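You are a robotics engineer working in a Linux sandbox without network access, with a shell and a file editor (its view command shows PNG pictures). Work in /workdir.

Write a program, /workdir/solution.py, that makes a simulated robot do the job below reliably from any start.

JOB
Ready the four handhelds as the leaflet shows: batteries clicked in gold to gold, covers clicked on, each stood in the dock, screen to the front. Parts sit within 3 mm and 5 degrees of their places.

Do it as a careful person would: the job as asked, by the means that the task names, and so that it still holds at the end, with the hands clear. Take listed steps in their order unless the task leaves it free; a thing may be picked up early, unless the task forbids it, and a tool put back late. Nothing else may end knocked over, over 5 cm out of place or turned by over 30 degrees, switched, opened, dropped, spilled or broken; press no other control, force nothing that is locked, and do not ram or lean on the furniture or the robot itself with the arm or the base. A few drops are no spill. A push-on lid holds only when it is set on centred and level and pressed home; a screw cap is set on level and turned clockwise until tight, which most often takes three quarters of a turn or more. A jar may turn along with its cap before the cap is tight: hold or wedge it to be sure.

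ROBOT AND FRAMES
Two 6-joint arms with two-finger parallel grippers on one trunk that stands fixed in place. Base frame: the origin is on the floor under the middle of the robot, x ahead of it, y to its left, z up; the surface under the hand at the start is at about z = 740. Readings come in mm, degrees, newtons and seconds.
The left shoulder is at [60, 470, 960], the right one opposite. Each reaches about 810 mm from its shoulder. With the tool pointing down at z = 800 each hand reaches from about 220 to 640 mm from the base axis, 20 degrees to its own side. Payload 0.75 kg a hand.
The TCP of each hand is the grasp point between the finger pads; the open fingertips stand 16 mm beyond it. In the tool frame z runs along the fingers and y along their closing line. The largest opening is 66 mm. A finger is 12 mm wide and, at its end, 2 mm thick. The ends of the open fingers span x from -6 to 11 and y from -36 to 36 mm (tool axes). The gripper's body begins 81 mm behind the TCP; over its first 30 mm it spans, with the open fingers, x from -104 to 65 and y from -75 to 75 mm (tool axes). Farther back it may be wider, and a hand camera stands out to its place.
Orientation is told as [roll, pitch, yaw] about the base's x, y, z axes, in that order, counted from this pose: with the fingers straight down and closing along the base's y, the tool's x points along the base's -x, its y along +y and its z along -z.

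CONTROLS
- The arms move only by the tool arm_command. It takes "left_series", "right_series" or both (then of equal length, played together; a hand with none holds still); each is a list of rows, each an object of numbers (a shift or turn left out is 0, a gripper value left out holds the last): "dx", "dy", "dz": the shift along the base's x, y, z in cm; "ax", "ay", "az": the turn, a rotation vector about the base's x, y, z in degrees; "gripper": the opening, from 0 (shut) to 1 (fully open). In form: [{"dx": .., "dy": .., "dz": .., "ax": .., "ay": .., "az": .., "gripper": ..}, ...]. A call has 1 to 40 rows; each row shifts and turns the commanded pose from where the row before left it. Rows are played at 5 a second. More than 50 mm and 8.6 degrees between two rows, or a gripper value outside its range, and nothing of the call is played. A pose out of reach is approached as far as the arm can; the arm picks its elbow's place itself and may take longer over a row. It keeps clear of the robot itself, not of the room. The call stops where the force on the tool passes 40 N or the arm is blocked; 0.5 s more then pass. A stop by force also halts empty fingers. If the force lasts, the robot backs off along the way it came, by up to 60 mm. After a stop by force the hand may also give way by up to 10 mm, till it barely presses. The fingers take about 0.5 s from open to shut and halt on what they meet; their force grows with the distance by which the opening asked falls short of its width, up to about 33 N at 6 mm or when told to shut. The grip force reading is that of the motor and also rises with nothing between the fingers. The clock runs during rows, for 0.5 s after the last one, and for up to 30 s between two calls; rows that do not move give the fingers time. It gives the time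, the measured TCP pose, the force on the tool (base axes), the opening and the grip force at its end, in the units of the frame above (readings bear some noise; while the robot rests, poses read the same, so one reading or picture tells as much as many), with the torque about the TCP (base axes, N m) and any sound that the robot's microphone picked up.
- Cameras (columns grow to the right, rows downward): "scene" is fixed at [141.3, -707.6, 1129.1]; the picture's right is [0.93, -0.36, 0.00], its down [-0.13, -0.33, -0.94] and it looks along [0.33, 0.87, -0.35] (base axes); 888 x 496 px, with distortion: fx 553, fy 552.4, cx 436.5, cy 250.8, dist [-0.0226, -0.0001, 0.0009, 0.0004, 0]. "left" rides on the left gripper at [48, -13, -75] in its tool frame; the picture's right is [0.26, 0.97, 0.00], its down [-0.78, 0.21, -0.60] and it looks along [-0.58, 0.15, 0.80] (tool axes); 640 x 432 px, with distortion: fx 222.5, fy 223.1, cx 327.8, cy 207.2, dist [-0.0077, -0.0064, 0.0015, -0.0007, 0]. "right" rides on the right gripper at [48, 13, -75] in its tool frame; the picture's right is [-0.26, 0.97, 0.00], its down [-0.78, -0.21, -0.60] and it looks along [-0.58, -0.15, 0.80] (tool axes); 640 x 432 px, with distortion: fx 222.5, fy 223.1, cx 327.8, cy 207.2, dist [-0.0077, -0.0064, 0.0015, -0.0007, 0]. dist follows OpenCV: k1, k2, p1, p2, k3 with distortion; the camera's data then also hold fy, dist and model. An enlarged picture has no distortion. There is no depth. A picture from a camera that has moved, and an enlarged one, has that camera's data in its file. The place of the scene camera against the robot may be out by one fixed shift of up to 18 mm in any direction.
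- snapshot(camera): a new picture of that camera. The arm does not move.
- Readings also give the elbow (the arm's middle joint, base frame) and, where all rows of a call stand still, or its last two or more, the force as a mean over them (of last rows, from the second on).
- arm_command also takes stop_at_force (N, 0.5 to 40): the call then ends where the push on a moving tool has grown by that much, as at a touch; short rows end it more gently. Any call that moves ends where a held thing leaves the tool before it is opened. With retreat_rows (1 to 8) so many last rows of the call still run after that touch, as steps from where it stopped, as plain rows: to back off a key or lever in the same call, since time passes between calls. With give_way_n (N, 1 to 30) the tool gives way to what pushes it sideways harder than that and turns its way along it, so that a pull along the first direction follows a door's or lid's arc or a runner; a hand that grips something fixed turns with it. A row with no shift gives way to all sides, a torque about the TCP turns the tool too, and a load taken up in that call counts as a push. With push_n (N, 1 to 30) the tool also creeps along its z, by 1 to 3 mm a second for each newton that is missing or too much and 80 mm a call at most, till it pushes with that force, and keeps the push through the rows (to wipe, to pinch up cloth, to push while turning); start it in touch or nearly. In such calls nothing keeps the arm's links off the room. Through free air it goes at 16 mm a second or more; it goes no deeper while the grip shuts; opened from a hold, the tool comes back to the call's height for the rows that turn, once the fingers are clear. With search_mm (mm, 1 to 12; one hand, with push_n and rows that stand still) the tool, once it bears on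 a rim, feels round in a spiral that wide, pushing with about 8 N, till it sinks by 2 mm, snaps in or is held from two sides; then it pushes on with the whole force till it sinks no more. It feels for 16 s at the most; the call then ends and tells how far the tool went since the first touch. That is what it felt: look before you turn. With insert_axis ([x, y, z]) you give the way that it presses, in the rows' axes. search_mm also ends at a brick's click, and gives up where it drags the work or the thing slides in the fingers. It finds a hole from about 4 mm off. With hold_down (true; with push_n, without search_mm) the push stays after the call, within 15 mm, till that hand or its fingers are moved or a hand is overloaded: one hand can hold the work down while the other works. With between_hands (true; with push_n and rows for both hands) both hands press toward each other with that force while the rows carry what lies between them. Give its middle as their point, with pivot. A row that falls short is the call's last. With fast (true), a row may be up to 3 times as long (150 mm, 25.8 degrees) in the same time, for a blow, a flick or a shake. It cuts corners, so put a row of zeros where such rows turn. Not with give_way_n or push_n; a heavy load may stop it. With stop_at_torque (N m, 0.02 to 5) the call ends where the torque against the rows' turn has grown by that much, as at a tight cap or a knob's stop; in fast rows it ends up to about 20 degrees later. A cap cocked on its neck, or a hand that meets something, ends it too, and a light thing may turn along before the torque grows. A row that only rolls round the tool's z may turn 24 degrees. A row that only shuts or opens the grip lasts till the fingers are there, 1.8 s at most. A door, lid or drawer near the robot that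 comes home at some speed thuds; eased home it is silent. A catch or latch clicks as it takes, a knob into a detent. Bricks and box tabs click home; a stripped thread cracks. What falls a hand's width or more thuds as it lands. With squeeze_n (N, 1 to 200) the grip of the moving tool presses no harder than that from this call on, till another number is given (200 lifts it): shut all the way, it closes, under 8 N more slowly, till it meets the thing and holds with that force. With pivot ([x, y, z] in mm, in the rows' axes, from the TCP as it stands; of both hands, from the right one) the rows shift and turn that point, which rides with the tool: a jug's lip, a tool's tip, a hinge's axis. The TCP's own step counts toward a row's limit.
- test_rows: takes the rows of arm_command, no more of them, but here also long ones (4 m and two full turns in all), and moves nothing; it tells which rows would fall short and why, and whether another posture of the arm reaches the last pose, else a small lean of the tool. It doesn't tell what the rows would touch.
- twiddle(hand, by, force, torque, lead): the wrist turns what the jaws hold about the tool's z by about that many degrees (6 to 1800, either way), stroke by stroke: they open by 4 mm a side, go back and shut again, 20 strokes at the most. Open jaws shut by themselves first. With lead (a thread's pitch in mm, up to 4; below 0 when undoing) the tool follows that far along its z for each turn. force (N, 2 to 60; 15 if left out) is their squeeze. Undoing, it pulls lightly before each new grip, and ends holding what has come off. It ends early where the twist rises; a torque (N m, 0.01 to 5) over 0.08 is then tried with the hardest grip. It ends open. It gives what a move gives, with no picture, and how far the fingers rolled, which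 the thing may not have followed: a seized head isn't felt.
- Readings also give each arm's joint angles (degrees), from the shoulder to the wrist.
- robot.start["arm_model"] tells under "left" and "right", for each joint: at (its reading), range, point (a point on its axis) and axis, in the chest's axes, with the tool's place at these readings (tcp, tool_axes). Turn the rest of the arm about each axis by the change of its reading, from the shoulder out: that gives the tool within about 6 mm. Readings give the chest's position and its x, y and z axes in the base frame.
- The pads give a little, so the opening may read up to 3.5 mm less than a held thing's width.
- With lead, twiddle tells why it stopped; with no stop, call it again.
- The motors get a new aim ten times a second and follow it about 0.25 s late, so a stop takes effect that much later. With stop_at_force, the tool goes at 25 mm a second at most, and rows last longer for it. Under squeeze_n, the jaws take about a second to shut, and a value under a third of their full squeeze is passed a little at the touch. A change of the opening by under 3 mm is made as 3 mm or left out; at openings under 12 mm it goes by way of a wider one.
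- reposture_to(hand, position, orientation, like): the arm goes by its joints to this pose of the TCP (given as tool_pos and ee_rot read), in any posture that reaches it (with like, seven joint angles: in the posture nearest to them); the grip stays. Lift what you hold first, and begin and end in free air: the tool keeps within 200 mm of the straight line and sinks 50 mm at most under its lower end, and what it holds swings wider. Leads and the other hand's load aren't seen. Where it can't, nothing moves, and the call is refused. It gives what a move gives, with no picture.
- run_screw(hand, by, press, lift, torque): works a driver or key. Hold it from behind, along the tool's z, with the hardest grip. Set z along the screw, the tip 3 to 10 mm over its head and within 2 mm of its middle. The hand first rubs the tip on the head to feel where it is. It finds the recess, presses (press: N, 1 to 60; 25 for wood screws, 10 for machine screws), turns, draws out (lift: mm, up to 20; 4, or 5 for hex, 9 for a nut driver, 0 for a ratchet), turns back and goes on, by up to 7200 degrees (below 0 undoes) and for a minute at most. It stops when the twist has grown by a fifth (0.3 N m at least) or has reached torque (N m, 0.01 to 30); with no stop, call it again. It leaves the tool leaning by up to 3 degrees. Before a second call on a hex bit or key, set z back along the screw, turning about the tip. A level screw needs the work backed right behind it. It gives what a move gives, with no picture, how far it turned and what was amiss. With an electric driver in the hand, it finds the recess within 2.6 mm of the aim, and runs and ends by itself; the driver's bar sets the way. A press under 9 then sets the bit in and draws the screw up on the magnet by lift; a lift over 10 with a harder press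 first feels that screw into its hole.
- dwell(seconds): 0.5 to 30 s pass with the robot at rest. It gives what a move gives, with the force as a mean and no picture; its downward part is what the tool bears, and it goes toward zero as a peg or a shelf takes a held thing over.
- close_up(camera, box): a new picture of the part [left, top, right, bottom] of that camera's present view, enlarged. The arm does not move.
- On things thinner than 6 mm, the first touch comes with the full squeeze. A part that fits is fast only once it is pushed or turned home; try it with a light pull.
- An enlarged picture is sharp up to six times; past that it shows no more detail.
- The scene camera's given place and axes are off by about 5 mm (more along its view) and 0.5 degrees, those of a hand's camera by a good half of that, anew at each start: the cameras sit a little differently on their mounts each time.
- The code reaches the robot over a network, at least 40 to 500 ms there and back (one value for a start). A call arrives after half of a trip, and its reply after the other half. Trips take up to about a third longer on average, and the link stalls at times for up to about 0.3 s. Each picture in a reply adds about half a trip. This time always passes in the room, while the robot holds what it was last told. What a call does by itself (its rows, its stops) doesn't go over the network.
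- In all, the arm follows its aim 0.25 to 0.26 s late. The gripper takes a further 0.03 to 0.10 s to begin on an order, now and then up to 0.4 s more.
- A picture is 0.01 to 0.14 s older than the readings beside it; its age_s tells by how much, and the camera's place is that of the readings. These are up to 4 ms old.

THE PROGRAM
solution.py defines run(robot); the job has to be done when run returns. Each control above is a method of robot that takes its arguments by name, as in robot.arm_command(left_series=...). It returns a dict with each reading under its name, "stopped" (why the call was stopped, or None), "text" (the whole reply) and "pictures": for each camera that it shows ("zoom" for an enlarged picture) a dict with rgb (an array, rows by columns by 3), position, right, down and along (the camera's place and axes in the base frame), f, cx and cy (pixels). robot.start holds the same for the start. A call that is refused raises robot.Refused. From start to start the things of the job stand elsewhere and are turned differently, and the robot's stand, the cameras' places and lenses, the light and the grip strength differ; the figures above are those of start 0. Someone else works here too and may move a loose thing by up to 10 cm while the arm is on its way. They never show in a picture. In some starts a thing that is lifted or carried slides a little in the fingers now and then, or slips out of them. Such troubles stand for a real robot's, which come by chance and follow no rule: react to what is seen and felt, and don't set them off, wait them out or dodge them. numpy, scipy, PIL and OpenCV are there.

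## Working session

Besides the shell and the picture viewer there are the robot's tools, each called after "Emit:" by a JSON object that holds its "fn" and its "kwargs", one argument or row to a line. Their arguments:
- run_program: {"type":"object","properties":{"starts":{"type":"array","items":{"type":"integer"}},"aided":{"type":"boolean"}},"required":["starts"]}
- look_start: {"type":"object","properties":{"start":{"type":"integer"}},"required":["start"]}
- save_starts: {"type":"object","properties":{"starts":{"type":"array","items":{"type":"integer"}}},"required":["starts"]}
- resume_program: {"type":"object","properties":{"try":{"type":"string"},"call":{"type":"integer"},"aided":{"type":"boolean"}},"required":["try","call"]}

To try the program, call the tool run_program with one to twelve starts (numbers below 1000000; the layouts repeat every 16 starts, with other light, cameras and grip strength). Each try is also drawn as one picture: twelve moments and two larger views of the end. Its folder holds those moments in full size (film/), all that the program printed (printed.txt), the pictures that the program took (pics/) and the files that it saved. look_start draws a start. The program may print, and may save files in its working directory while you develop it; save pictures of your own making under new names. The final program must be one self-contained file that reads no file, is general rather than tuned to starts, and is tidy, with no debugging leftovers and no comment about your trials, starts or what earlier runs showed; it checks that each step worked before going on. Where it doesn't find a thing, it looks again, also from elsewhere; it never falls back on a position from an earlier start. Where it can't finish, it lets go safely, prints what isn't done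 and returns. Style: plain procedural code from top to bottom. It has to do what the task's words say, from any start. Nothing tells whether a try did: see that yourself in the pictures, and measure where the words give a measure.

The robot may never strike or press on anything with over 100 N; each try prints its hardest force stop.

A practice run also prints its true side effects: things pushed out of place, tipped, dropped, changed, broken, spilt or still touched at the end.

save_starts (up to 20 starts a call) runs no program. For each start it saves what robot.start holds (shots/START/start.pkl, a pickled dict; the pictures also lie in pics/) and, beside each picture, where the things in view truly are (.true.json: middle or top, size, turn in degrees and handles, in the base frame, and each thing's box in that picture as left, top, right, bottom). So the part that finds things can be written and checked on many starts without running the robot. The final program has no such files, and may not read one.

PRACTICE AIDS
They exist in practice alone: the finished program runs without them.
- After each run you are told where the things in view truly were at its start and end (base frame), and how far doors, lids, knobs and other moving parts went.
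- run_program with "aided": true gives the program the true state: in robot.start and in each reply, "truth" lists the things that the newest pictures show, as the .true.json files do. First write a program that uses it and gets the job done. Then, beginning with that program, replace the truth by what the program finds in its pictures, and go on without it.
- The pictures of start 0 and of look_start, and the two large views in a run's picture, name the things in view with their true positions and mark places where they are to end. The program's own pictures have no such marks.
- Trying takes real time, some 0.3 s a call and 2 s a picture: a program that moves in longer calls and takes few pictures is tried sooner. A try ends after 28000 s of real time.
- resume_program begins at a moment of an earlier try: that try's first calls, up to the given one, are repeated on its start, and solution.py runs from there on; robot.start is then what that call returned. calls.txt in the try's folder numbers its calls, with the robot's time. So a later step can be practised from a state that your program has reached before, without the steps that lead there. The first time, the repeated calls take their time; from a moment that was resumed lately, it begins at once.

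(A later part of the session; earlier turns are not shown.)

```bash
cd /workdir && cat src/3_motion.py src/4_survey.py
```

```text
# ---------------------------------------------------------------- moving

ROW_KEYS = ("dx", "dy", "dz", "ax", "ay", "az")
DROOP = np.radians([0, 0.19, 0.13, 0, 0, 0])      # per N m: how far a joint rests from its command
GIVE = np.radians([0.25, 0.25, 0.25, 0.5, 0.5, 0.5])   # per N m: how far a joint yields to a push
STICK = 0.25 * DEG                                # how far the command leads before the first joint begins to move
UP = np.array([0, 0, 1.0])
OPEN = 66.0
DECK = (frame(-13, 0, 736), np.array([400, 1400, 200.0]))     # the robot's own base, with the margin that it keeps


def box_points(at, size, step):
    """Points on the surface of a box."""
    grid = np.array(list(product(*[np.linspace(-1, 1, 2 + int(side / step)) for side in size])))
    return apply(at, grid[np.abs(grid).max(1) == 1] * size / 2)


BODY_BOXES = [(frame(-18, 0, -116), np.array([172, 150, 70])), (frame(50, 0, -80), np.array([36, 60, 30])),
              (frame(0, 0, -200), np.array([80, 80, 80]))]
BODY = np.concatenate([box_points(at, size, 30) for at, size in BODY_BOXES])


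def hand_points(width):
    """Points on the hand's surface in the tool frame: the fingers first."""
    sections = np.array([finger_sections(width, side) for side in (-1, 1)])
    between = [sections[:, :-1] + share * np.diff(sections, axis=1) for share in (0, 0.25, 0.5, 0.75)]
    return np.r_[np.reshape(between, (-1, 3)), BODY]


def obstacles(*ignored):
    return [DECK] + [box for thing in THINGS if not any(thing is other for other in ignored) for box in boxes_of(thing)]


def leaflet_zone():
    """The space behind the dock in which the leaflet stands."""
    feet = [frame(dock["pose"][0, 3] + 110, dock["pose"][1, 3], TABLE, pitch=15) for dock in things("dock")]
    return [(foot @ frame(100, 0, 140), np.array([200, 640, 280])) for foot in feet]


def gap_between(points, boxes, result=200.0):
    """The least distance of the points from the boxes, unless the given result is less."""
    low, high = points.min(0), points.max(0)
    for at, size in boxes:
        if np.linalg.norm(np.clip(at[:3, 3], low, high) - at[:3, 3]) < np.linalg.norm(size) / 2 + result:
            beyond = np.abs((points - at[:3, 3]) @ at[:3, :3]) - size / 2
            gaps = np.linalg.norm(np.maximum(beyond, 0), axis=1) + np.minimum(beyond.max(1), 0)
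            result = min(result, gaps.min())
    return result


def clearance(points, boxes):
    return gap_between(points, boxes, points[:, 2].min() - TABLE)


def moving_points(hand):
    """The hand and what it holds, in the tool frame."""
    arm = ARMS[hand]
    load = boxes_of(arm["held"], inv(arm["grasp"])) if arm["held"] else []
    return np.concatenate([hand_points(arm["width"])] + [box_points(at, size, 20) for at, size in load])


def note(reply):
    """Takes in the readings of a reply; a held thing goes with its hand."""
    take_readings(reply)
    for hand, arm in ARMS.items():
        if arm["held"]:
            arm["held"]["pose"] = tool_now(hand) @ inv(arm["grasp"])
    return reply


def rows_between(hand, start, end, longest):
    """Rows that take the command from one set of joint angles straight to another."""
    count = 1
    while True:
        tools = [chain(hand, q)[0] for q in np.linspace(start, end, count + 1)]
        steps = np.array([difference(b, a) for a, b in zip(tools, tools[1:])]) / np.repeat([10, DEG], 3)
        excess = max(np.linalg.norm(steps[:, :3], axis=1).max() * 10 / longest,
                     np.linalg.norm(steps[:, 3:], axis=1).max() / 8.2)
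        if excess <= 1:
            return [dict(zip(ROW_KEYS, map(float, step))) for step in steps]
        count = max(count + 1, int(count * excess))


def play(robot, hand, rows):
    """Plays rows and tells why they stopped, if they did; the commands then start afresh from where the arms are."""
    arm = ARMS[hand]
    for first in range(0, len(rows), 40):
        reply = note(robot.arm_command(**{hand + "_series": rows[first:first + 40]}))
        arm["clicked"] |= "snap" in reply["text"]
        if reply["stopped"] or "out of reach" in reply["text"]:
            for either in ARMS:
                ARMS[either].update(aim=aim_for(either, ARMS[either]["q"]), adrift=True)
            return reply["stopped"] or "out of reach"
    return None


def command(robot, hand, aims, longest=45):
    """Sends the command through these joint angles."""
    arm = ARMS[hand]
    aims = [arm["aim"]] + [np.clip(aim, JOINT_MIN, JOINT_MAX) for aim in aims]
    arm["aim"] = aims[-1]
    stopped = play(robot, hand, [row for a, b in zip(aims, aims[1:]) for row in rows_between(hand, a, b, longest)])
    if stopped:
        raise Mishap(f"the {hand} hand was stopped: {stopped}")


def anchor(robot, hand):
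    """Gives the present aim as an absolute pose, so that the relative rows count from a known one."""
    arm = ARMS[hand]
    tool = chain(hand, arm["aim"])[0]
    r = (tool @ DOWN)[:3, :3]
    angles = np.array([np.arctan2(r[2, 1], r[2, 2]), -np.arcsin(r[2, 0]), np.arctan2(r[1, 0], r[0, 0])]) / DEG
    try:
        note(robot.reposture_to(hand=hand, position=tool[:3, 3].tolist(), orientation=angles.tolist(),
                                like=np.insert(arm["aim"] / DEG, 2, 0).tolist()))
        arm["adrift"] = False
    except robot.Refused:
        pass


def aim_for(hand, q):
    return q - DROOP * weight_torques(hand, q)


def route(hand, goal):
    """Joint angles for the lowest way to the goal that keeps clear of everything."""
    points, other = moving_points(hand), tool_now(OTHER[hand])
    boxes = obstacles(ARMS[hand]["held"]) + [(other @ at, size) for at, size in BODY_BOXES]
    start = tool_now(hand)
    lows = [apply(tool, points)[:, 2].min() for tool in (start, goal)]
    needed = min(18, *[clearance(apply(tool, points), boxes) - 4 for tool in (start, goal)])
    best = -np.inf, None
    for height in TABLE + np.array([45, 60, 80, 105, 140, 200]):
        ends = [solve(hand, raised(tool, max(0, height - low))) for tool, low in zip((start, goal), lows)]
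        way = [ARMS[hand]["q"]]
        for q in np.linspace(*ends, 2 + int(np.abs(ends[1] - ends[0]).max() / (15 * DEG))):
            tool = tool_at(hand, q)
            lack = height - apply(tool, points)[:, 2].min()
            lifted = solve(hand, raised(tool, lack)) if lack > 3 else q
            way.append(lifted if np.abs(lifted - q).max() < 45 * DEG else q)
        way.append(solve(hand, goal))
        least = min(clearance(apply(tool_at(hand, q), points), boxes)
                    for a, b in zip(way, way[1:]) for q in np.linspace(a, b, 4, endpoint=False))
        best = max(best, (least, way), key=lambda option: option[0])
        if least >= needed:
            break
    if best[0] < min(needed, 4):
        raise Mishap(f"the {hand} hand has no clear way")
    return [b for a, b in zip(best[1], best[1][1:]) if np.abs(b - a).max() > 1e-3] or best[1][-1:]


def travel(robot, hand, goal):
    """Goes through free air to within some millimetres of the goal."""
    command(robot, hand, [aim_for(hand, q) for q in route(hand, goal)])
    if ARMS[hand]["adrift"]:
        anchor(robot, hand)


def offset_from(hand, goal, back):
    """How far the tool is from the goal along the direction back, and across it."""
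    error = tool_now(hand)[:3, 3] - goal[:3, 3]
    return error @ back, np.linalg.norm(np.cross(error, back))


def approach(robot, hand, goal, back, gap, stride=12.0):
    """Closes in on the goal from the direction back, up to the gap, and steers the soft arm into line on the way.

    Tells whether it got there without meeting anything.
    """
    arm = ARMS[hand]
    for _ in range(20):
        height = offset_from(hand, goal, back)[0]
        if height < gap + 1 or arm["force"] @ back > 13:
            break
        level = solve(hand, shifted(goal, back * height))
        ahead = solve(hand, shifted(goal, back * (height - np.clip((height - gap + 2) / 2.5, 2, stride))))
        error = level - arm["q"]
        change = ahead - level + error * np.clip(offset_from(hand, goal, back)[1], 0.4, 0.75)
        aim, way = arm["aim"] + change, np.clip(change[0] / (0.15 * DEG), -1, 1)
        aim[0] = arm["q"][0] + change[0] + way * max((arm["aim"] - arm["q"])[0] * np.sign(way), STICK)
        command(robot, hand, [aim], longest=25)
    return offset_from(hand, goal, back)[0] < gap + 2.5


def slide(robot, hand, shift):
    """Takes the tool along the table by moving its command on, so that it keeps pressing down."""
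    arm = ARMS[hand]
    goal = shifted(tool_now(hand), shift)
    for _ in range(3 + int(np.linalg.norm(shift) / 15)):
        left = difference(goal, tool_now(hand))[:3] * [1, 1, 0]
        if left @ unit(shift) < 3:
            break
        step = unit(left) * min(15, np.linalg.norm(left))
        command(robot, hand, [arm["aim"] + solve(hand, shifted(tool_now(hand), step)) - arm["q"]], longest=6)


def back_off(robot, hand, shift):
    command(robot, hand, [aim_for(hand, solve(hand, shifted(tool_now(hand), shift)))], longest=15)


def press(robot, hand, back, force):
    """Goes on in short steps until something clicks or pushes back with the force.

    Once in touch, each joint is loaded by its share of a straight push, so that the work is not shoved aside.
    """
    arm = ARMS[hand]
    for _ in range(18):
        felt = arm["force"] @ back
        if arm["clicked"] or felt > force:
            break
        tool, points, axes = chain(hand, arm["q"])
        onward = solve(hand, shifted(tool_now(hand), -2.5 * back)) - arm["q"]
        harder = GIVE * (np.cross(axes, tool[:3, 3] - points) / 1000 @ (-2.8 * back))
        command(robot, hand, [arm["aim"] + onward + (harder - onward) * np.clip((felt - 3) / 4, 0, 1)])


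def set_grip(robot, hand, width):
    play(robot, hand, [{"gripper": width / OPEN}, {}])


def rest_pose(hand):
    return frame(300, 480 * SIDE[hand], 1000) @ DOWN


def park(robot, hand):
    if distance(tool_now(hand), rest_pose(hand)) > 40:
        travel(robot, hand, rest_pose(hand))


def look(robot, hand, box):
    return make_view(hand, robot.close_up(camera=hand, box=box)["pictures"]["zoom"])


def look_at(robot, hand, *solids):
    """A close-up that frames these boxes."""
    f, centre = ARMS[hand]["lens"]
    corners = np.concatenate([box_points(at, size + 24, 1000) for at, size in solids])
    pixels = project({"f": f, "centre": centre}, apply(inv(tool_now(hand) @ mount(hand)), corners))
    whole = np.array([640, 432])
    low, high = np.clip(pixels.min(0), 0, whole), np.clip(pixels.max(0), 0, whole)
    size = whole * np.clip(((high - low) / whole).max(), 0.25, 1)
    corner = np.clip((low + high - size) / 2, 0, whole - size)
    return look(robot, hand, [int(v) for v in (*corner, *(corner + size))])


# ---------------------------------------------------------------- looking the table over

SURVEY_BOX = [60, 0, 580, 310]
SURVEY = [(270, 500, 1000, 0, 0, 0), (450, 500, 990, 0, 0, -30), (430, 330, 970, 0, 15, -75), (300, 300, 930, -20, 0, 35),
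          (270, 130, 980, 0, 0, 0), (430, 110, 960, 0, -30, -10), (330, 40, 930, 0, -25, -150)]
SECOND_SURVEY = [(360, 620, 960, 0, 0, 20), (540, 540, 960, 0, -25, 0), (540, 300, 980, 0, -35, 0), (420, 220, 930, 0, 0, 90),
                 (340, 90, 900, 0, 0, 0), (360, 200, 910, 0, 0, -100), (350, 420, 910, 0, 0, -140)]
COUNT = {"dock": 1, "handheld": 4, "battery": 4, "cover": 4}
LEVEL = spread_of(7, 7, 2, 0.7, 0.7, 6)
ANYHOW = spread_of(8, 8, 10, 14, 14, 8)
AS_FOUND = spread_of(3, 3, 2, 0.5, 0.5, 1.5)
AS_LEFT = spread_of(4, 4, 4, 1.5, 1.5, 1.5)


def take_views(robot, poses):
    views = []
    for hand, s in SIDE.items():
        park(robot, OTHER[hand])
        set_grip(robot, hand, OPEN)
        for x, y, z, roll, pitch, yaw in poses:
            tool = frame(x, s * y, z, s * roll, pitch, s * yaw) @ DOWN
            while clearance(apply(tool, hand_points(OPEN)), obstacles()) < 30:
                tool = raised(tool, 15)
            travel(robot, hand, tool)
            views.append(look(robot, hand, SURVEY_BOX))
    return views


def lacking(kind):
    """How many of the kind are neither found loose nor known to be fitted."""
    return COUNT[kind] - sum(kind in [thing["kind"]] + thing["parts"] for thing in THINGS)


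def postures(kind, at, stage):
    """The ways in which a thing may lie at this place, when the job has come to this stage: parts first, then the dock."""
    if kind == "handheld":
        forms = ([(frame(), PARTS[:count]) for count in range(len(PARTS) + 1)] + [(OVER, PARTS)])[:stage + 1]
    else:
        forms = [(frame(), [])]
    return [new_thing(kind, at @ turn @ face, parts) for face, parts in forms
            for turn in (frame(), HALF_TURN)[:1 if kind == "cover" else 2]]


def is_flat(thing):
    return not thing["on"] and thing["slot"] is None


def sighting_of(view, thing, fit):
    return {"thing": thing, "local": inv(view["camera"]) @ fit["pose"], "info": fit["info"], "merit": fit["merit"]}


def gather(views, radius):
    """Makes one thing of the sightings that lie within the radius of a better one."""
    THINGS.clear()
    for view, sighting in sorted([(v, s) for v in views for s in v["sightings"]], key=lambda pair: -pair[1]["merit"]):
        kind = sighting["thing"]["kind"]
        seen = flat(sighting["thing"], view["camera"] @ sighting["local"])
        near = [thing for thing in things(kind) if distance(thing["pose"], seen) < radius]
        if not near:
            THINGS.append(new_thing(kind, seen))
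        sighting["thing"] = (near or THINGS[-1:])[0]
        if angle(sighting["thing"]["pose"], seen) > 90:
            sighting["local"] = sighting["local"] @ HALF_TURN


def calibrate_roughly(views):
    """A first calibration of the arms, by the small things that show in several views."""
    for hand in SIDE:
        calibrate_mount(hand, [view for view in views if view["hand"] == hand])
    for view in views:
        update_view(view)
        view["sightings"] = []
        for kind in ["handheld"] + PARTS:
            for guess in candidates(view, kind, TABLE + SIZE[kind][2]):
                thing, fit = max(((thing, locate(view, thing, thing["pose"], spread_of(6, 6, 10, 2.5, 2.5, 6)))
                                  for thing in postures(kind, guess, 0)), key=lambda pair: pair[1]["merit"])
                view["sightings"] += [sighting_of(view, thing, fit)] if fit["good"] else []
    for radius in (0, 35, 25):
        gather(views, radius)
        calibrate_arms(views)


def is_new(thing):
    """Whether one of its kind is lacking and nothing that is known fills its middle."""
    known = [other for other in THINGS if thing["slot"] is None or other["kind"] != "dock"]
    boxes = [box for other in known for box in boxes_of(other)]
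    return lacking(thing["kind"]) > 0 and gap_between(thing["pose"][None, :3, 3], boxes) > 0


def support_of(thing):
    """The known thing that it touches most closely, if any."""
    points = box_points(thing["pose"], SIZE[thing["kind"]], 8)
    gap, other = min([(5, None)] + [(gap_between(points, boxes_of(other)), other) for other in THINGS],
                     key=lambda pair: pair[0])
    return other


def accept(views, supposed):
    """Tries the supposed things on all views and keeps those that are borne out best."""
    trials = [(thing, [locate(view, thing, thing["pose"], AS_FOUND if is_flat(thing) else AS_LEFT) for view in views])
              for thing in supposed if is_new(thing)]
    for thing, fits in sorted(trials, key=lambda trial: -sum(fit["merit"] for fit in trial[1])):
        best = max(fits, key=lambda fit: fit["merit"])
        thing = dict(thing, pose=flat(thing, best["pose"]) if is_flat(thing) else best["pose"], parts=list(thing["parts"]))
        support = support_of(thing) if thing["on"] else None
        if best["merit"] > 30 and is_new(thing) and bool(support) == bool(thing["on"]):
            thing["on"] = support
            THINGS.append(thing)
            for view, fit in zip(views, fits):
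                view["sightings"] += [sighting_of(view, thing, fit)] if fit["good"] else []


def suppose(views, kind, stage, lift):
    """Things that fit the patches of the kind's colour which nothing known accounts for.

    Without a lift they lie flat on the table; with one they lie about so high, and maybe askew, on something else.
    """
    found, spread = [], (ANYHOW if lift else LEVEL) * (1 + (kind == "dock"))
    for view in views if lacking(kind) else []:
        for guess in candidates(view, kind, TABLE + SIZE[kind][2] + lift):
            for thing in postures(kind, guess, stage):
                thing.update(pose=raised(flat(thing, thing["pose"]), lift), on=bool(lift))
                fit = locate(view, thing, thing["pose"], spread) if is_new(thing) else {"good": False}
                found += [(fit["merit"], dict(thing, pose=fit["pose"]))] if fit["good"] else []
    return distinct([thing for _, thing in sorted(found, key=lambda pair: -pair[0])])[:20]


def distinct(supposed):
    kept = []
    for thing in supposed:
        if not any(distance(thing["pose"], other["pose"]) < 5 and angle(thing["pose"], other["pose"]) < 8
                   and thing["parts"] == other["parts"] for other in kept):
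            kept.append(thing)
    return kept


def find_things(views, expected, stage):
    """Looks for each thing where it is expected, anywhere flat on the table, and then askew or on top of another."""
    THINGS.clear()
    for view in views:
        view["sightings"] = []
    for kind in COUNT:
        supposed = [thing for thing in expected if thing["kind"] == kind and thing["slot"] is None]
        if kind == "handheld" and stage > len(PARTS):
            supposed += [new_thing(kind, dock["pose"] @ slot @ LEAN, PARTS, k)
                         for dock in things("dock") for k, slot in enumerate(SLOTS)]
        accept(views, distinct(suppose(views, kind, stage, 0) + supposed))
    for kind in ["handheld"] + PARTS:
        accept(views, distinct([thing for lift in (10, 24, 45) for thing in suppose(views, kind, stage, lift)]))


def recall(known):
    """Adds what pictures do not tell: a part that was not heard to click is loose, and a slot once filled stays so."""
    for before, handheld in product(known, things("handheld")):
        if distance(before["pose"], handheld["pose"]) < 15 and len(handheld["parts"]) > len(before["parts"]):
            kind = handheld["parts"].pop()
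            THINGS.append(new_thing(kind, handheld["pose"] @ SEAT[kind], on=handheld))
    for before in known:
        if lacking("handheld") and before["slot"] not in [None] + [handheld["slot"] for handheld in docked()]:
            THINGS.append(before)


def survey(robot):
    """Finds all things afresh, from further places too if one is lacking."""
    first, known = not THINGS, things("handheld")
    views = take_views(robot, SURVEY)
    if first:
        calibrate_roughly(views)
    expected = [other for thing in THINGS for other in (postures(thing["kind"], thing["pose"], 0) if first else [thing])]
    stage = max([0] + [len(handheld["parts"]) + 1 for handheld in known])
    find_things(views, expected, stage)
    if any(lacking(kind) for kind in COUNT):
        views += take_views(robot, SECOND_SURVEY)
        find_things(views, expected, stage)
    if first:
        calibrate_arms(views)
    recall(known)
```

```bash
cd /workdir && cat src/5_plan.py
```

```text
# ---------------------------------------------------------------- planning grasps

HOVER = 45.0
TIP_DEPTH = {"battery": 1.5, "cover": -2.0, "handheld": -3.5}     # lowest fingertip, from the thing's middle


def opening_for(thing):
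    return min(OPEN, SIZE[thing["kind"]][0] + 20)


def fingertips(lean, flip):
    """The tool with its fingertips on the origin, closing along x; a positive lean lifts the camera over them."""
    tool = frame(yaw=-90 if flip else 90) @ frame(pitch=lean) @ DOWN @ frame(-3, 0, -11)
    return raised(tool, -apply(tool, finger_sections(0, 1)[0])[:, 2].min())


def grasp_on(kind, along, lean, flip):
    """The tool in the thing's frame, closing across its width."""
    return frame(0, along, TIP_DEPTH[kind]) @ fingertips(lean, flip)


def part_grasps(kind):
    """Grasps of a battery or cover, each with a cost for its lean and for being off the middle."""
    return [(grasp_on(kind, along, lean, flip), (lean / (13 if lean > 0 else 10)) ** 2 + abs(along) / 2)
            for along in (0, -12, 12) for lean in (0, -10, 10, -20, 20, -28, 30, -36) for flip in (False, True)]


def strain(hand, tool, thing, *near, back=UP):
    """A cost for having the hand there, open around the thing or else shut: for joints near their limits and tight gaps."""
    room = min(spare(hand, tool), spare(hand, shifted(tool, back * HOVER)) + 3)
    if room < 6:
        return np.inf
    points = apply(tool, hand_points(opening_for(thing) if thing else 0))
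    fingers, body = points[:-len(BODY)], points[-len(BODY):]
    finger_gap, body_gap = clearance(fingers, obstacles(thing, *near)), clearance(body, obstacles(thing))
    if finger_gap < 2 or body_gap < 5:
        return np.inf
    return (max(0, 24 - room) ** 2 / 40 + max(0, 6 - finger_gap) + max(0, 20 - body_gap) / 3
            + max(0, 5 - clearance(body, leaflet_zone())) / 4)


def strains(thing, at, grasps, *near):
    """The strain of every grasp for either hand, with the thing at this pose."""
    return np.array([[strain(hand, at @ grasp, thing, *near) + cost / 2 for grasp, cost in grasps] for hand in SIDE])


def cheapest(costs, grasps):
    row, column = np.unravel_index(costs.argmin(), costs.shape)
    return costs[row, column], list(SIDE)[row], grasps[column][0]


def seats(kind):
    return [SEAT[kind], SEAT[kind] @ HALF_TURN] if kind == "cover" else [SEAT[kind]]


def rests(kind, handheld):
    """Where a part can lie crosswise on a handheld, to be taken up afresh."""
    top = [raised(SEAT[part], SIZE[part][2] / 2) for part in handheld["parts"]] or [frame(0, -48, 10)]
    return [raised(top[-1], SIZE[kind][2] / 2) @ frame(yaw=turn) for turn in (-90, 90)]


def needing(kind):
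    return [handheld for handheld in things("handheld") if handheld["parts"] == PARTS[:PARTS.index(kind)]]


def plan_part(kind):
    """The next move of a part, as hand, grasp, part, handheld and the place on it: its seat or a rest on the way."""
    grasps, parts, needy = part_grasps(kind), things(kind), needing(kind)
    takes = [strains(part, part["pose"], grasps, part["on"]) for part in parts]
    resting = [part for part in parts if part["on"]]
    puts = [[(strains(parts[0], handheld["pose"] @ seat, grasps, handheld, *resting), handheld, seat) for seat in seats(kind)]
            for handheld in needy]
    stops = [(strains(parts[0], handheld["pose"] @ rest, grasps, handheld), handheld, rest)
             for handheld in things("handheld") for rest in rests(kind, handheld)
             if not any(part["on"] is handheld for part in parts)]
    moves = {}
    for (i, part), j in product(enumerate(parts), range(len(needy))):
        options = []
        for put, handheld, seat in puts[j]:
            cost, hand, grasp = cheapest(takes[i] + put, grasps)
            options.append((cost, (hand, grasp, part, handheld, seat)))
            for stop, other, rest in stops:
                cost, hand, grasp = cheapest(takes[i] + stop, grasps)
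                cost += (0.5 * (stop + put).min() + 6 + 6 * (kind not in other["parts"]) + 50 * (other is handheld)
                         + 200 * bool(part["on"]))
                options.append((cost, (hand, grasp, part, other, rest)))
        moves[i, j] = min(options, key=lambda option: option[0])
    count = min(len(parts), len(needy))
    pairs = min((list(zip(some, others)) for some in permutations(range(len(parts)), count)
                 for others in combinations(range(len(needy)), count)),
                key=lambda pairs: sum(min(moves[pair][0], 1000) for pair in pairs))
    return best_of((moves[i, j][0] - 100 * bool(parts[i]["on"]), moves[i, j][1]) for i, j in pairs)


def is_free(thing, at, margin):
    return gap_between(box_points(at, SIZE[thing["kind"]], 15), obstacles(thing)) > margin


def touches(kind):
    """Ways to set the shut fingertips on a part's top or on a ledge of the dock, each with a cost."""
    spots = product((0, -44, 44), (-41, 41)) if kind == "dock" else ((0, 0), (0, 16), (0, -16), (9, 0), (-9, 0))
    return [(frame(x, y, SIZE[kind][2] / 2, yaw=turn) @ fingertips(lean, False), (lean / 20) ** 2 + np.hypot(x, y) / 4)
            for x, y in spots for turn in range(0, 360, 30) for lean in (0, -20, 20, 36)]


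def drags(thing, lengths):
    """Ways to slide the thing over free table with shut fingertips: the cost, where it ends, and how it is done."""
    for hand in SIDE:
        cost, touch = min(((strain(hand, raised(thing["pose"] @ tool, 6), None) + cost, tool)
                           for tool, cost in touches(thing["kind"])), key=lambda option: option[0])
        for length, turn in product(lengths, range(0, 360, 30)):
            shift = rot([0, 0, turn * DEG]) @ [length, 0, 0]
            end = shifted(thing["pose"], shift)
            total = cost + strain(hand, end @ touch, None, thing) + length / 20
            if np.isfinite(total) and all(is_free(thing, shifted(thing["pose"], shift * share), 20 * share - 5)
                                          for share in (0.25, 0.5, 0.75, 1)):
                yield total, flat(thing, end), (hand, thing, touch, shift)


def best_of(options):
    cost, choice = min(options, key=lambda option: option[0], default=(np.inf, None))
    return choice if np.isfinite(cost) else None


def plan_drag(kind):
    """How a part that cannot be grasped can be slid to where it can."""
    grasps = part_grasps(kind)
    stuck = [part for part in things(kind) if np.isinf(strains(part, part["pose"], grasps, part["on"]).min())]
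    return best_of((cost + strains(part, end, grasps).min(), drag)
                   for part in stuck for cost, end, drag in drags(part, (50, 80, 120)))


def free_spots(thing, near):
    """Poses on the table that leave room around the thing, with its present face up; the nearest come first."""
    now = flat(thing, near)
    places = [frame(x, y, now[2, 3]) for x in range(270, 571, 25) for y in range(-550, 551, 25)] + [pose(np.eye(3), now[:3, 3])]
    for place, turn in sorted(product(places, range(-180, 180, 30)),
                              key=lambda spot: distance(spot[0], now) + abs(spot[1]) / 2):
        at = place @ frame(yaw=turn) @ pose(now[:3, :3], [0, 0, 0])
        if is_free(thing, at, 22):
            yield at


def handheld_grasps(alongs, leans, flips):
    """Grasps of a handheld from its back and from its screen, each with a cost."""
    return [(face @ grasp_on("handheld", along, lean, flip), (lean / 14) ** 2 + abs(along - alongs[0]) / 5)
            for face in (frame(), OVER) for along in alongs for lean in leans for flip in flips]


LIFTING = handheld_grasps((0, -15), (0, -12, 12, -24, 24, 34), (False, True))
DOCKING = handheld_grasps((48,), (0, -10, -20, -30), (True,))     # near the upper end, with the camera above it
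INSERTION = 62.0
PULL_LIMIT = 40.0     # how far the dock may be drawn from its place


def face_of(grasp):
    """1 for a grasp from the back, -1 for one from the screen."""
    return -np.sign(grasp[2, 2])


def slot_strains(handheld, at):
    """The strain of every docking grasp for either hand, with the handheld standing at this pose."""
    return np.array([[strain(hand, at @ grasp, handheld, back=at[:3, 1] * INSERTION / HOVER) + cost / 2
                      if spare(hand, at @ grasp @ frame(z=-HOVER)) > 3 else np.inf
                      for grasp, cost in DOCKING] for hand in SIDE])


def plan_pull():
    """How the empty dock can be drawn a little nearer, if a slot is hard to reach."""
    def worst(at):
        return max(slot_strains(undocked()[0], at @ slot).min() for slot in SLOTS)

    dock = things("dock")[0]
    if docked() or worst(dock["pose"]) < 8:
        return None
    return best_of((cost + 3 * worst(end), drag) for cost, end, drag in drags(dock, (20, 30, 38))
                   if np.linalg.norm(sum(PULLS) + drag[-1]) < PULL_LIMIT and worst(end) < worst(dock["pose"]) - 2)


def plan_meeting(giver, given, taken, handheld):
    """Where a handheld can pass from one grasp to another, upright between the hands."""
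    s, options = SIDE[giver], []
    for x, y, z, turn, tilt, roll in product((330, 390), (0, -50, 50), (915, 960), (0, -15, 15), (0, 15, 30), (0, -45, 45)):
        at = frame(x, y, z, yaw=turn) @ frame(roll=90 + s * tilt) @ frame(pitch=180 * (s * face_of(given) > 0))
        at = at @ frame(yaw=roll)
        tools = [(hand, at @ grasp @ frame(z=-gap)) for hand, grasp in ((giver, given), (OTHER[giver], taken))
                 for gap in (0, 70)]
        room = min(spare(hand, tool) for hand, tool in tools)
        options.append((max(0, 26 - room) + (z - 915 + abs(roll) + abs(y) / 2 + abs(turn)) / 25, room, at, tools))
    for _, room, at, tools in sorted(options, key=lambda option: option[0]):
        if room > 10 and all(clearance(apply(tool, hand_points(OPEN)), obstacles(handheld)) > 22 for _, tool in tools):
            return at
    raise Mishap("the hands cannot meet")


def ways_to_dock(handheld, at, puts):
    """From this pose to each slot: the cost, the hand and grasp that pick up and, if another, the grasp that docks."""
    direct, lifts, ways = strains(handheld, at, DOCKING, handheld["on"]), strains(handheld, at, LIFTING, handheld["on"]), []
    underside = np.array([0 if face_of(grasp) * at[2, 2] < 0 else np.inf for grasp, _ in DOCKING])
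    for slot, put in puts.items():
        ways.append((*cheapest(direct + put, DOCKING), None, handheld, slot))
        for hand, lift, take in zip(SIDE, lifts, put[::-1] + underside):
            ways.append((lift.min() + take.min() + 5, hand, LIFTING[lift.argmin()][0], DOCKING[take.argmin()][0],
                         handheld, slot))
    return ways


def undocked():
    return [handheld for handheld in things("handheld") if handheld["parts"] == PARTS and handheld["slot"] is None]


def plan_handheld():
    """The next move of a handheld: hand, grasp, the other hand's grasp, handheld, and a slot or a spot on the way."""
    taken, dock = [handheld["slot"] for handheld in docked()], things("dock")[0]
    puts = {k: slot_strains(undocked()[0], dock["pose"] @ slot) for k, slot in enumerate(SLOTS) if k not in taken}
    ways = [way for handheld in undocked() for way in ways_to_dock(handheld, handheld["pose"], puts)]
    if min(way[0] for way in ways) > 30:
        for handheld in undocked():
            lifts = strains(handheld, handheld["pose"], LIFTING, handheld["on"])
            for spot in islice(free_spots(handheld, pose(handheld["pose"][:3, :3], [330, 0, 0])), 0, 600, 7):
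                cost, hand, grasp = cheapest(lifts + strains(handheld, spot, LIFTING), LIFTING)
                if cost < 30:
                    cost += min(way[0] for way in ways_to_dock(handheld, spot, puts)) + 15
                    ways.append((cost, hand, grasp, None, handheld, spot))
    return best_of((way[0], way[1:]) for way in ways)
```

```bash
cd /workdir && cat src/6_steps.py
```

```text
# ---------------------------------------------------------------- handling things

ON_TABLE = spread_of(5, 5, 3, 0.7, 0.7, 4)
ON_TOP = spread_of(5, 5, 4, 3, 3, 4)
STANDING = spread_of(7, 7, 3, 0.6, 0.6, 1.5)       # for the dock, which is taken to be level
NEARLY = spread_of(2, 2, 1.5, 0.5, 0.5, 1.5)
IN_FINGERS = spread_of(1.5, 3, 2.5, 5, 2, 2)
FROM_AFAR = spread_of(7, 7, 7, 2.5, 2.5, 2.5)      # for a thing that was last seen in another posture of the arms
RIM = {"battery": 5.0, "cover": 9.0}               # how far above its seat a part rests that has missed it
AIMS = [(0, 0), (0, 0), (0.7, 0.7), (-0.7, -0.7), (0.7, -0.7), (-0.7, 0.7), (0, 0)]


def see(view, thing, spread):
    """Corrects the thing's pose from the view; tells whether it was found."""
    guess = flat(thing, thing["pose"]) if thing["kind"] == "dock" else thing["pose"]
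    for wider in (1, 2.5):
        fit = max((locate(view, thing, guess, spread * wider, scope) for scope in (1, 0.5, 1.6)), key=lambda fit: fit["merit"])
        if fit["good"]:
            thing["pose"] = fit["pose"]
            for hand, arm in ARMS.items():
                if arm["held"] is thing:
                    arm["grasp"] = inv(thing["pose"]) @ tool_now(hand)
            return True
    return False


def inspect(robot, hand, thing=None, spread=None):
    """Looks at what the hand holds and at another thing, and corrects their poses."""
    sought = [pair for pair in ((ARMS[hand]["held"], IN_FINGERS), (thing, spread)) if pair[0]]
    view = look_at(robot, hand, *[boxes_of(thing)[0] for thing, _ in sought])
    for thing, spread in sought:
        if not see(view, thing, spread):
            raise Mishap(f"the {thing['kind']} is not where it was")


def reach(robot, hand, goal, back, gap):
    if not approach(robot, hand, goal, back, gap):
        raise Mishap(f"something is in the way of the {hand} hand")


def holds(hand, thing):
    return abs(ARMS[hand]["width"] - SIZE[thing["kind"]][0] + 1) < 4


def close_on(robot, hand, thing):
    set_grip(robot, hand, 0)
    if not holds(hand, thing):
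        set_grip(robot, hand, opening_for(thing))
        raise Mishap(f"the {hand} hand did not get hold of the {thing['kind']}")
    ARMS[hand].update(held=thing, grasp=inv(thing["pose"]) @ tool_now(hand))


def pick(robot, hand, thing, grasp):
    park(robot, OTHER[hand])
    set_grip(robot, hand, opening_for(thing))
    travel(robot, hand, raised(thing["pose"] @ grasp, HOVER))
    for spread, gap in ((ON_TOP if thing["on"] else ON_TABLE, 22), (NEARLY, 0)):
        inspect(robot, hand, thing, spread)
        reach(robot, hand, thing["pose"] @ grasp, UP, gap)
    close_on(robot, hand, thing)
    thing.update(on=None, origin=thing["pose"])
    back_off(robot, hand, UP * 35)
    inspect(robot, hand)


def let_go(robot, hand, back):
    """Eases the push, opens and draws back."""
    arm = ARMS[hand]
    back_off(robot, hand, np.zeros(3))
    thing, arm["held"] = arm["held"], None
    set_grip(robot, hand, opening_for(thing))
    back_off(robot, hand, back * HOVER)


def lower(robot, hand, at):
    """Lowers what the hand holds until it rests; tells whether that is at this pose."""
    ARMS[hand]["clicked"] = False
    goal = at @ ARMS[hand]["grasp"]
    if approach(robot, hand, goal, UP, 2):
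        press(robot, hand, UP, 6)
    return offset_from(hand, goal, UP)[0] < 4


def set_down(robot, hand, spots):
    """Lays what the hand holds on the first of the spots that it reaches and finds empty, or else right below."""
    arm = ARMS[hand]
    thing = arm["held"]
    for spot in islice((spot for spot in spots if strain(hand, spot @ arm["grasp"], thing) < 12), 4):
        travel(robot, hand, raised(spot @ arm["grasp"], HOVER))
        if lower(robot, hand, spot):
            break
        back_off(robot, hand, UP * HOVER)
    else:
        lower(robot, hand, raised(thing["pose"], -clearance(apply(tool_now(hand), moving_points(hand)), obstacles(thing))))
    let_go(robot, hand, UP)
    thing["pose"] = flat(thing, thing["pose"])


def drag(robot, hand, thing, touch, shift):
    """Presses the shut fingertips on the thing and slides it over the table."""
    is_dock = thing["kind"] == "dock"
    park(robot, OTHER[hand])
    set_grip(robot, hand, OPEN)
    travel(robot, hand, raised(thing["pose"] @ touch, HOVER))
    inspect(robot, hand, thing, STANDING if is_dock else ON_TABLE)
    start, ARMS[hand]["clicked"] = thing["pose"], False
    set_grip(robot, hand, 0)
    approach(robot, hand, start @ touch, UP, 2)
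    press(robot, hand, UP, 12 if is_dock else 7)
    slide(robot, hand, shift)
    thing.update(pose=flat(thing, shifted(start, shift)), on=None)
    if is_dock:
        PULLS.append(shift)
    back_off(robot, hand, UP * HOVER)
    set_grip(robot, hand, OPEN)
    inspect(robot, hand, thing, ON_TABLE * 2)
    if is_dock:
        PULLS[-1] = difference(thing["pose"], start)[:3]


def bring(robot, hand, handheld, place, gap):
    """Brings the held part over a place on the handheld, to within the gap; gives the tool's pose at the place."""
    for spread, left in ((ON_TABLE, 10), (NEARLY, 0)):
        inspect(robot, hand, handheld, spread)
        goal = handheld["pose"] @ place @ ARMS[hand]["grasp"]
        if spare(hand, goal) < 1:
            raise Mishap(f"the {hand} hand cannot reach the handheld")
        approach(robot, hand, goal, UP, gap + left, stride=6)
    return goal


def fit_part(robot, hand, part, handheld, seat):
    """Lowers the part into its seat, anew if it lands on the rim, and presses it until it clicks.

    A part that is in but does not click is left there, to be taken up with a better hold.
    """
    arm, kind = ARMS[hand], part["kind"]
    arm["clicked"] = False
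    for x, y in AIMS:
        goal = bring(robot, hand, handheld, seat @ frame(x, y), RIM[kind] + 2)
        press(robot, hand, UP, 9)
        if arm["clicked"] or offset_from(hand, goal, UP)[0] < RIM[kind] / 2:
            break
        back_off(robot, hand, np.zeros(3))
        back_off(robot, hand, UP * 32)
    else:
        raise Mishap(f"the {kind} does not go into its seat")
    try:
        press(robot, hand, UP, 32)
    finally:
        part["on"] = handheld
        if arm["clicked"]:
            forget(part)
            handheld["parts"].append(kind)
        let_go(robot, hand, UP)
    inspect(robot, hand, handheld, ON_TABLE)


def move_part(robot, hand, grasp, part, handheld, place):
    """Takes a part to its seat in the handheld, or to a rest on it."""
    pick(robot, hand, part, grasp)
    travel(robot, hand, raised(handheld["pose"] @ place @ ARMS[hand]["grasp"], 42))
    if any(angle(place, seat) < 1 for seat in seats(part["kind"])):
        fit_part(robot, hand, part, handheld, place)
    else:
        bring(robot, hand, handheld, place, 3)
        lower(robot, hand, handheld["pose"] @ place)
        part["on"] = handheld
        let_go(robot, hand, UP)


def hand_over(robot, giver, grasp):
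    """The other hand takes the handheld by this grasp."""
    taker, handheld = OTHER[giver], ARMS[giver]["held"]
    travel(robot, giver, plan_meeting(giver, ARMS[giver]["grasp"], grasp, handheld) @ ARMS[giver]["grasp"])
    set_grip(robot, taker, OPEN)
    travel(robot, taker, handheld["pose"] @ grasp @ frame(z=-68))
    for spread, gap in ((FROM_AFAR, 36), (NEARLY, 0)):
        inspect(robot, taker, handheld, spread)
        goal = handheld["pose"] @ grasp
        reach(robot, taker, goal, -goal[:3, 2], gap)
    close_on(robot, taker, handheld)
    let_go(robot, giver, -tool_now(giver)[:3, 2])
    park(robot, giver)
    inspect(robot, taker)


def stands_at(handheld, place):
    place = things("dock")[0]["pose"] @ place
    return distance(handheld["pose"], place) < 5 and angle(handheld["pose"], place) < 6


def dock(robot, hand, slot):
    """Slides the held handheld down the rear wall of a cup, against which it then leans."""
    arm, handheld, base = ARMS[hand], ARMS[hand]["held"], things("dock")[0]
    place = SLOTS[slot] @ frame(0, -74, 1.8, roll=-2.5) @ frame(0, 74)
    up = (base["pose"] @ SLOTS[slot])[:3, 1]
    travel(robot, hand, shifted(base["pose"] @ place @ arm["grasp"], up * (INSERTION + 10)))
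    arm["clicked"] = False
    for _ in range(4):
        for gap in (46, 2):
            inspect(robot, hand, base, STANDING)
            approach(robot, hand, base["pose"] @ place @ arm["grasp"], up, gap, stride=8)
        press(robot, hand, up, 6)
        inspect(robot, hand, base, STANDING)
        if stands_at(handheld, place):
            break
        back_off(robot, hand, up * (INSERTION + 5 - offset_from(hand, base["pose"] @ place @ arm["grasp"], up)[0]))
    else:
        raise Mishap("the handheld does not go into the dock")
    handheld["slot"] = slot
    let_go(robot, hand, -tool_now(hand)[:3, 2])
    handheld["pose"] = base["pose"] @ SLOTS[slot] @ LEAN
    view = look_at(robot, hand, boxes_of(handheld)[0], boxes_of(base)[1 + slot])
    if not (see(view, base, STANDING) and see(view, handheld, AS_LEFT) and stands_at(handheld, SLOTS[slot] @ LEAN)):
        raise Mishap("the handheld does not stand properly in the dock")


def move_handheld(robot, hand, grasp, other_grasp, handheld, target):
    """Takes a handheld into a slot of the dock, or to a spot from which it can be docked."""
    pick(robot, hand, handheld, grasp)
    if other_grasp is not None:
        hand_over(robot, hand, other_grasp)
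        hand = OTHER[hand]
    if isinstance(target, int):
        dock(robot, hand, target)
    else:
        set_down(robot, hand, [target])


# ---------------------------------------------------------------- the job

ROUNDS = 16     # how often the table is looked over at the most
MOVES = 30      # how many moves are made at the most before it is looked over again


def withdraw(robot):
    """Gets both hands clear, and lays down what they still hold."""
    for hand, arm in sorted(ARMS.items(), key=lambda item: bool(item[1]["held"])):
        if arm["held"]:
            set_grip(robot, hand, 0)
        if arm["held"] and not holds(hand, arm["held"]):
            arm["held"] = None
        thing = arm["held"]
        if not thing:
            if clearance(apply(tool_now(hand), moving_points(hand)), obstacles()) < 25:
                back_off(robot, hand, -tool_now(hand)[:3, 2] * HOVER)
            park(robot, hand)
            continue
        if clearance(apply(tool_now(hand), moving_points(hand)), obstacles(thing)) < 15:
            back_off(robot, hand, (thing["pose"][:3, 1] if thing["pose"][2, 1] > 0.8 else UP) * HOVER)
        face = pose(thing["origin"][:3, :3], thing["origin"][:3, 3])
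        set_down(robot, hand, free_spots(thing, face if face[2, 2] * face_of(arm["grasp"]) > 0 else face @ OVER))


def next_move():
    """The step that brings the job on, with its arguments: batteries come first, then covers, then the dock."""
    plans = [(step, plan, [kind]) for kind in PARTS if things(kind) and needing(kind)
             for step, plan in ((move_part, plan_part), (drag, plan_drag))]
    if undocked() and things("dock"):
        plans += [(drag, plan_pull, []), (move_handheld, plan_handheld, [])]
    for step, plan, subject in plans:
        arguments = plan(*subject)
        if arguments:
            return step, arguments
    return None, None


def work(robot):
    """Goes on with the job for as long as a move can be found; tells whether any was made."""
    for count in range(MOVES):
        step, arguments = next_move()
        if not step:
            return count > 0
        step(robot, *arguments)
    return True


def report():
    """Prints what is not done."""
    for kind in PARTS:
        fitted = sum(kind in handheld["parts"] for handheld in things("handheld"))
        if fitted < COUNT[kind]:
            print(f"Not done: {COUNT[kind] - fitted} of the handhelds have no {kind} clicked in.")
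    if len(docked()) < COUNT["handheld"]:
        print(f"Not done: {COUNT['handheld'] - len(docked())} of the handhelds do not stand in the dock.")


def run(robot):
    start_arms(robot.start)
    for _ in range(ROUNDS):
        try:
            if THINGS:
                withdraw(robot)
            survey(robot)
            if not work(robot):
                break
        except Mishap as mishap:
            print(f"Looking the table over again: {mishap}.")
    try:
        withdraw(robot)
    except Mishap as mishap:
        print(f"The hands are not clear: {mishap}.")
    report()
```

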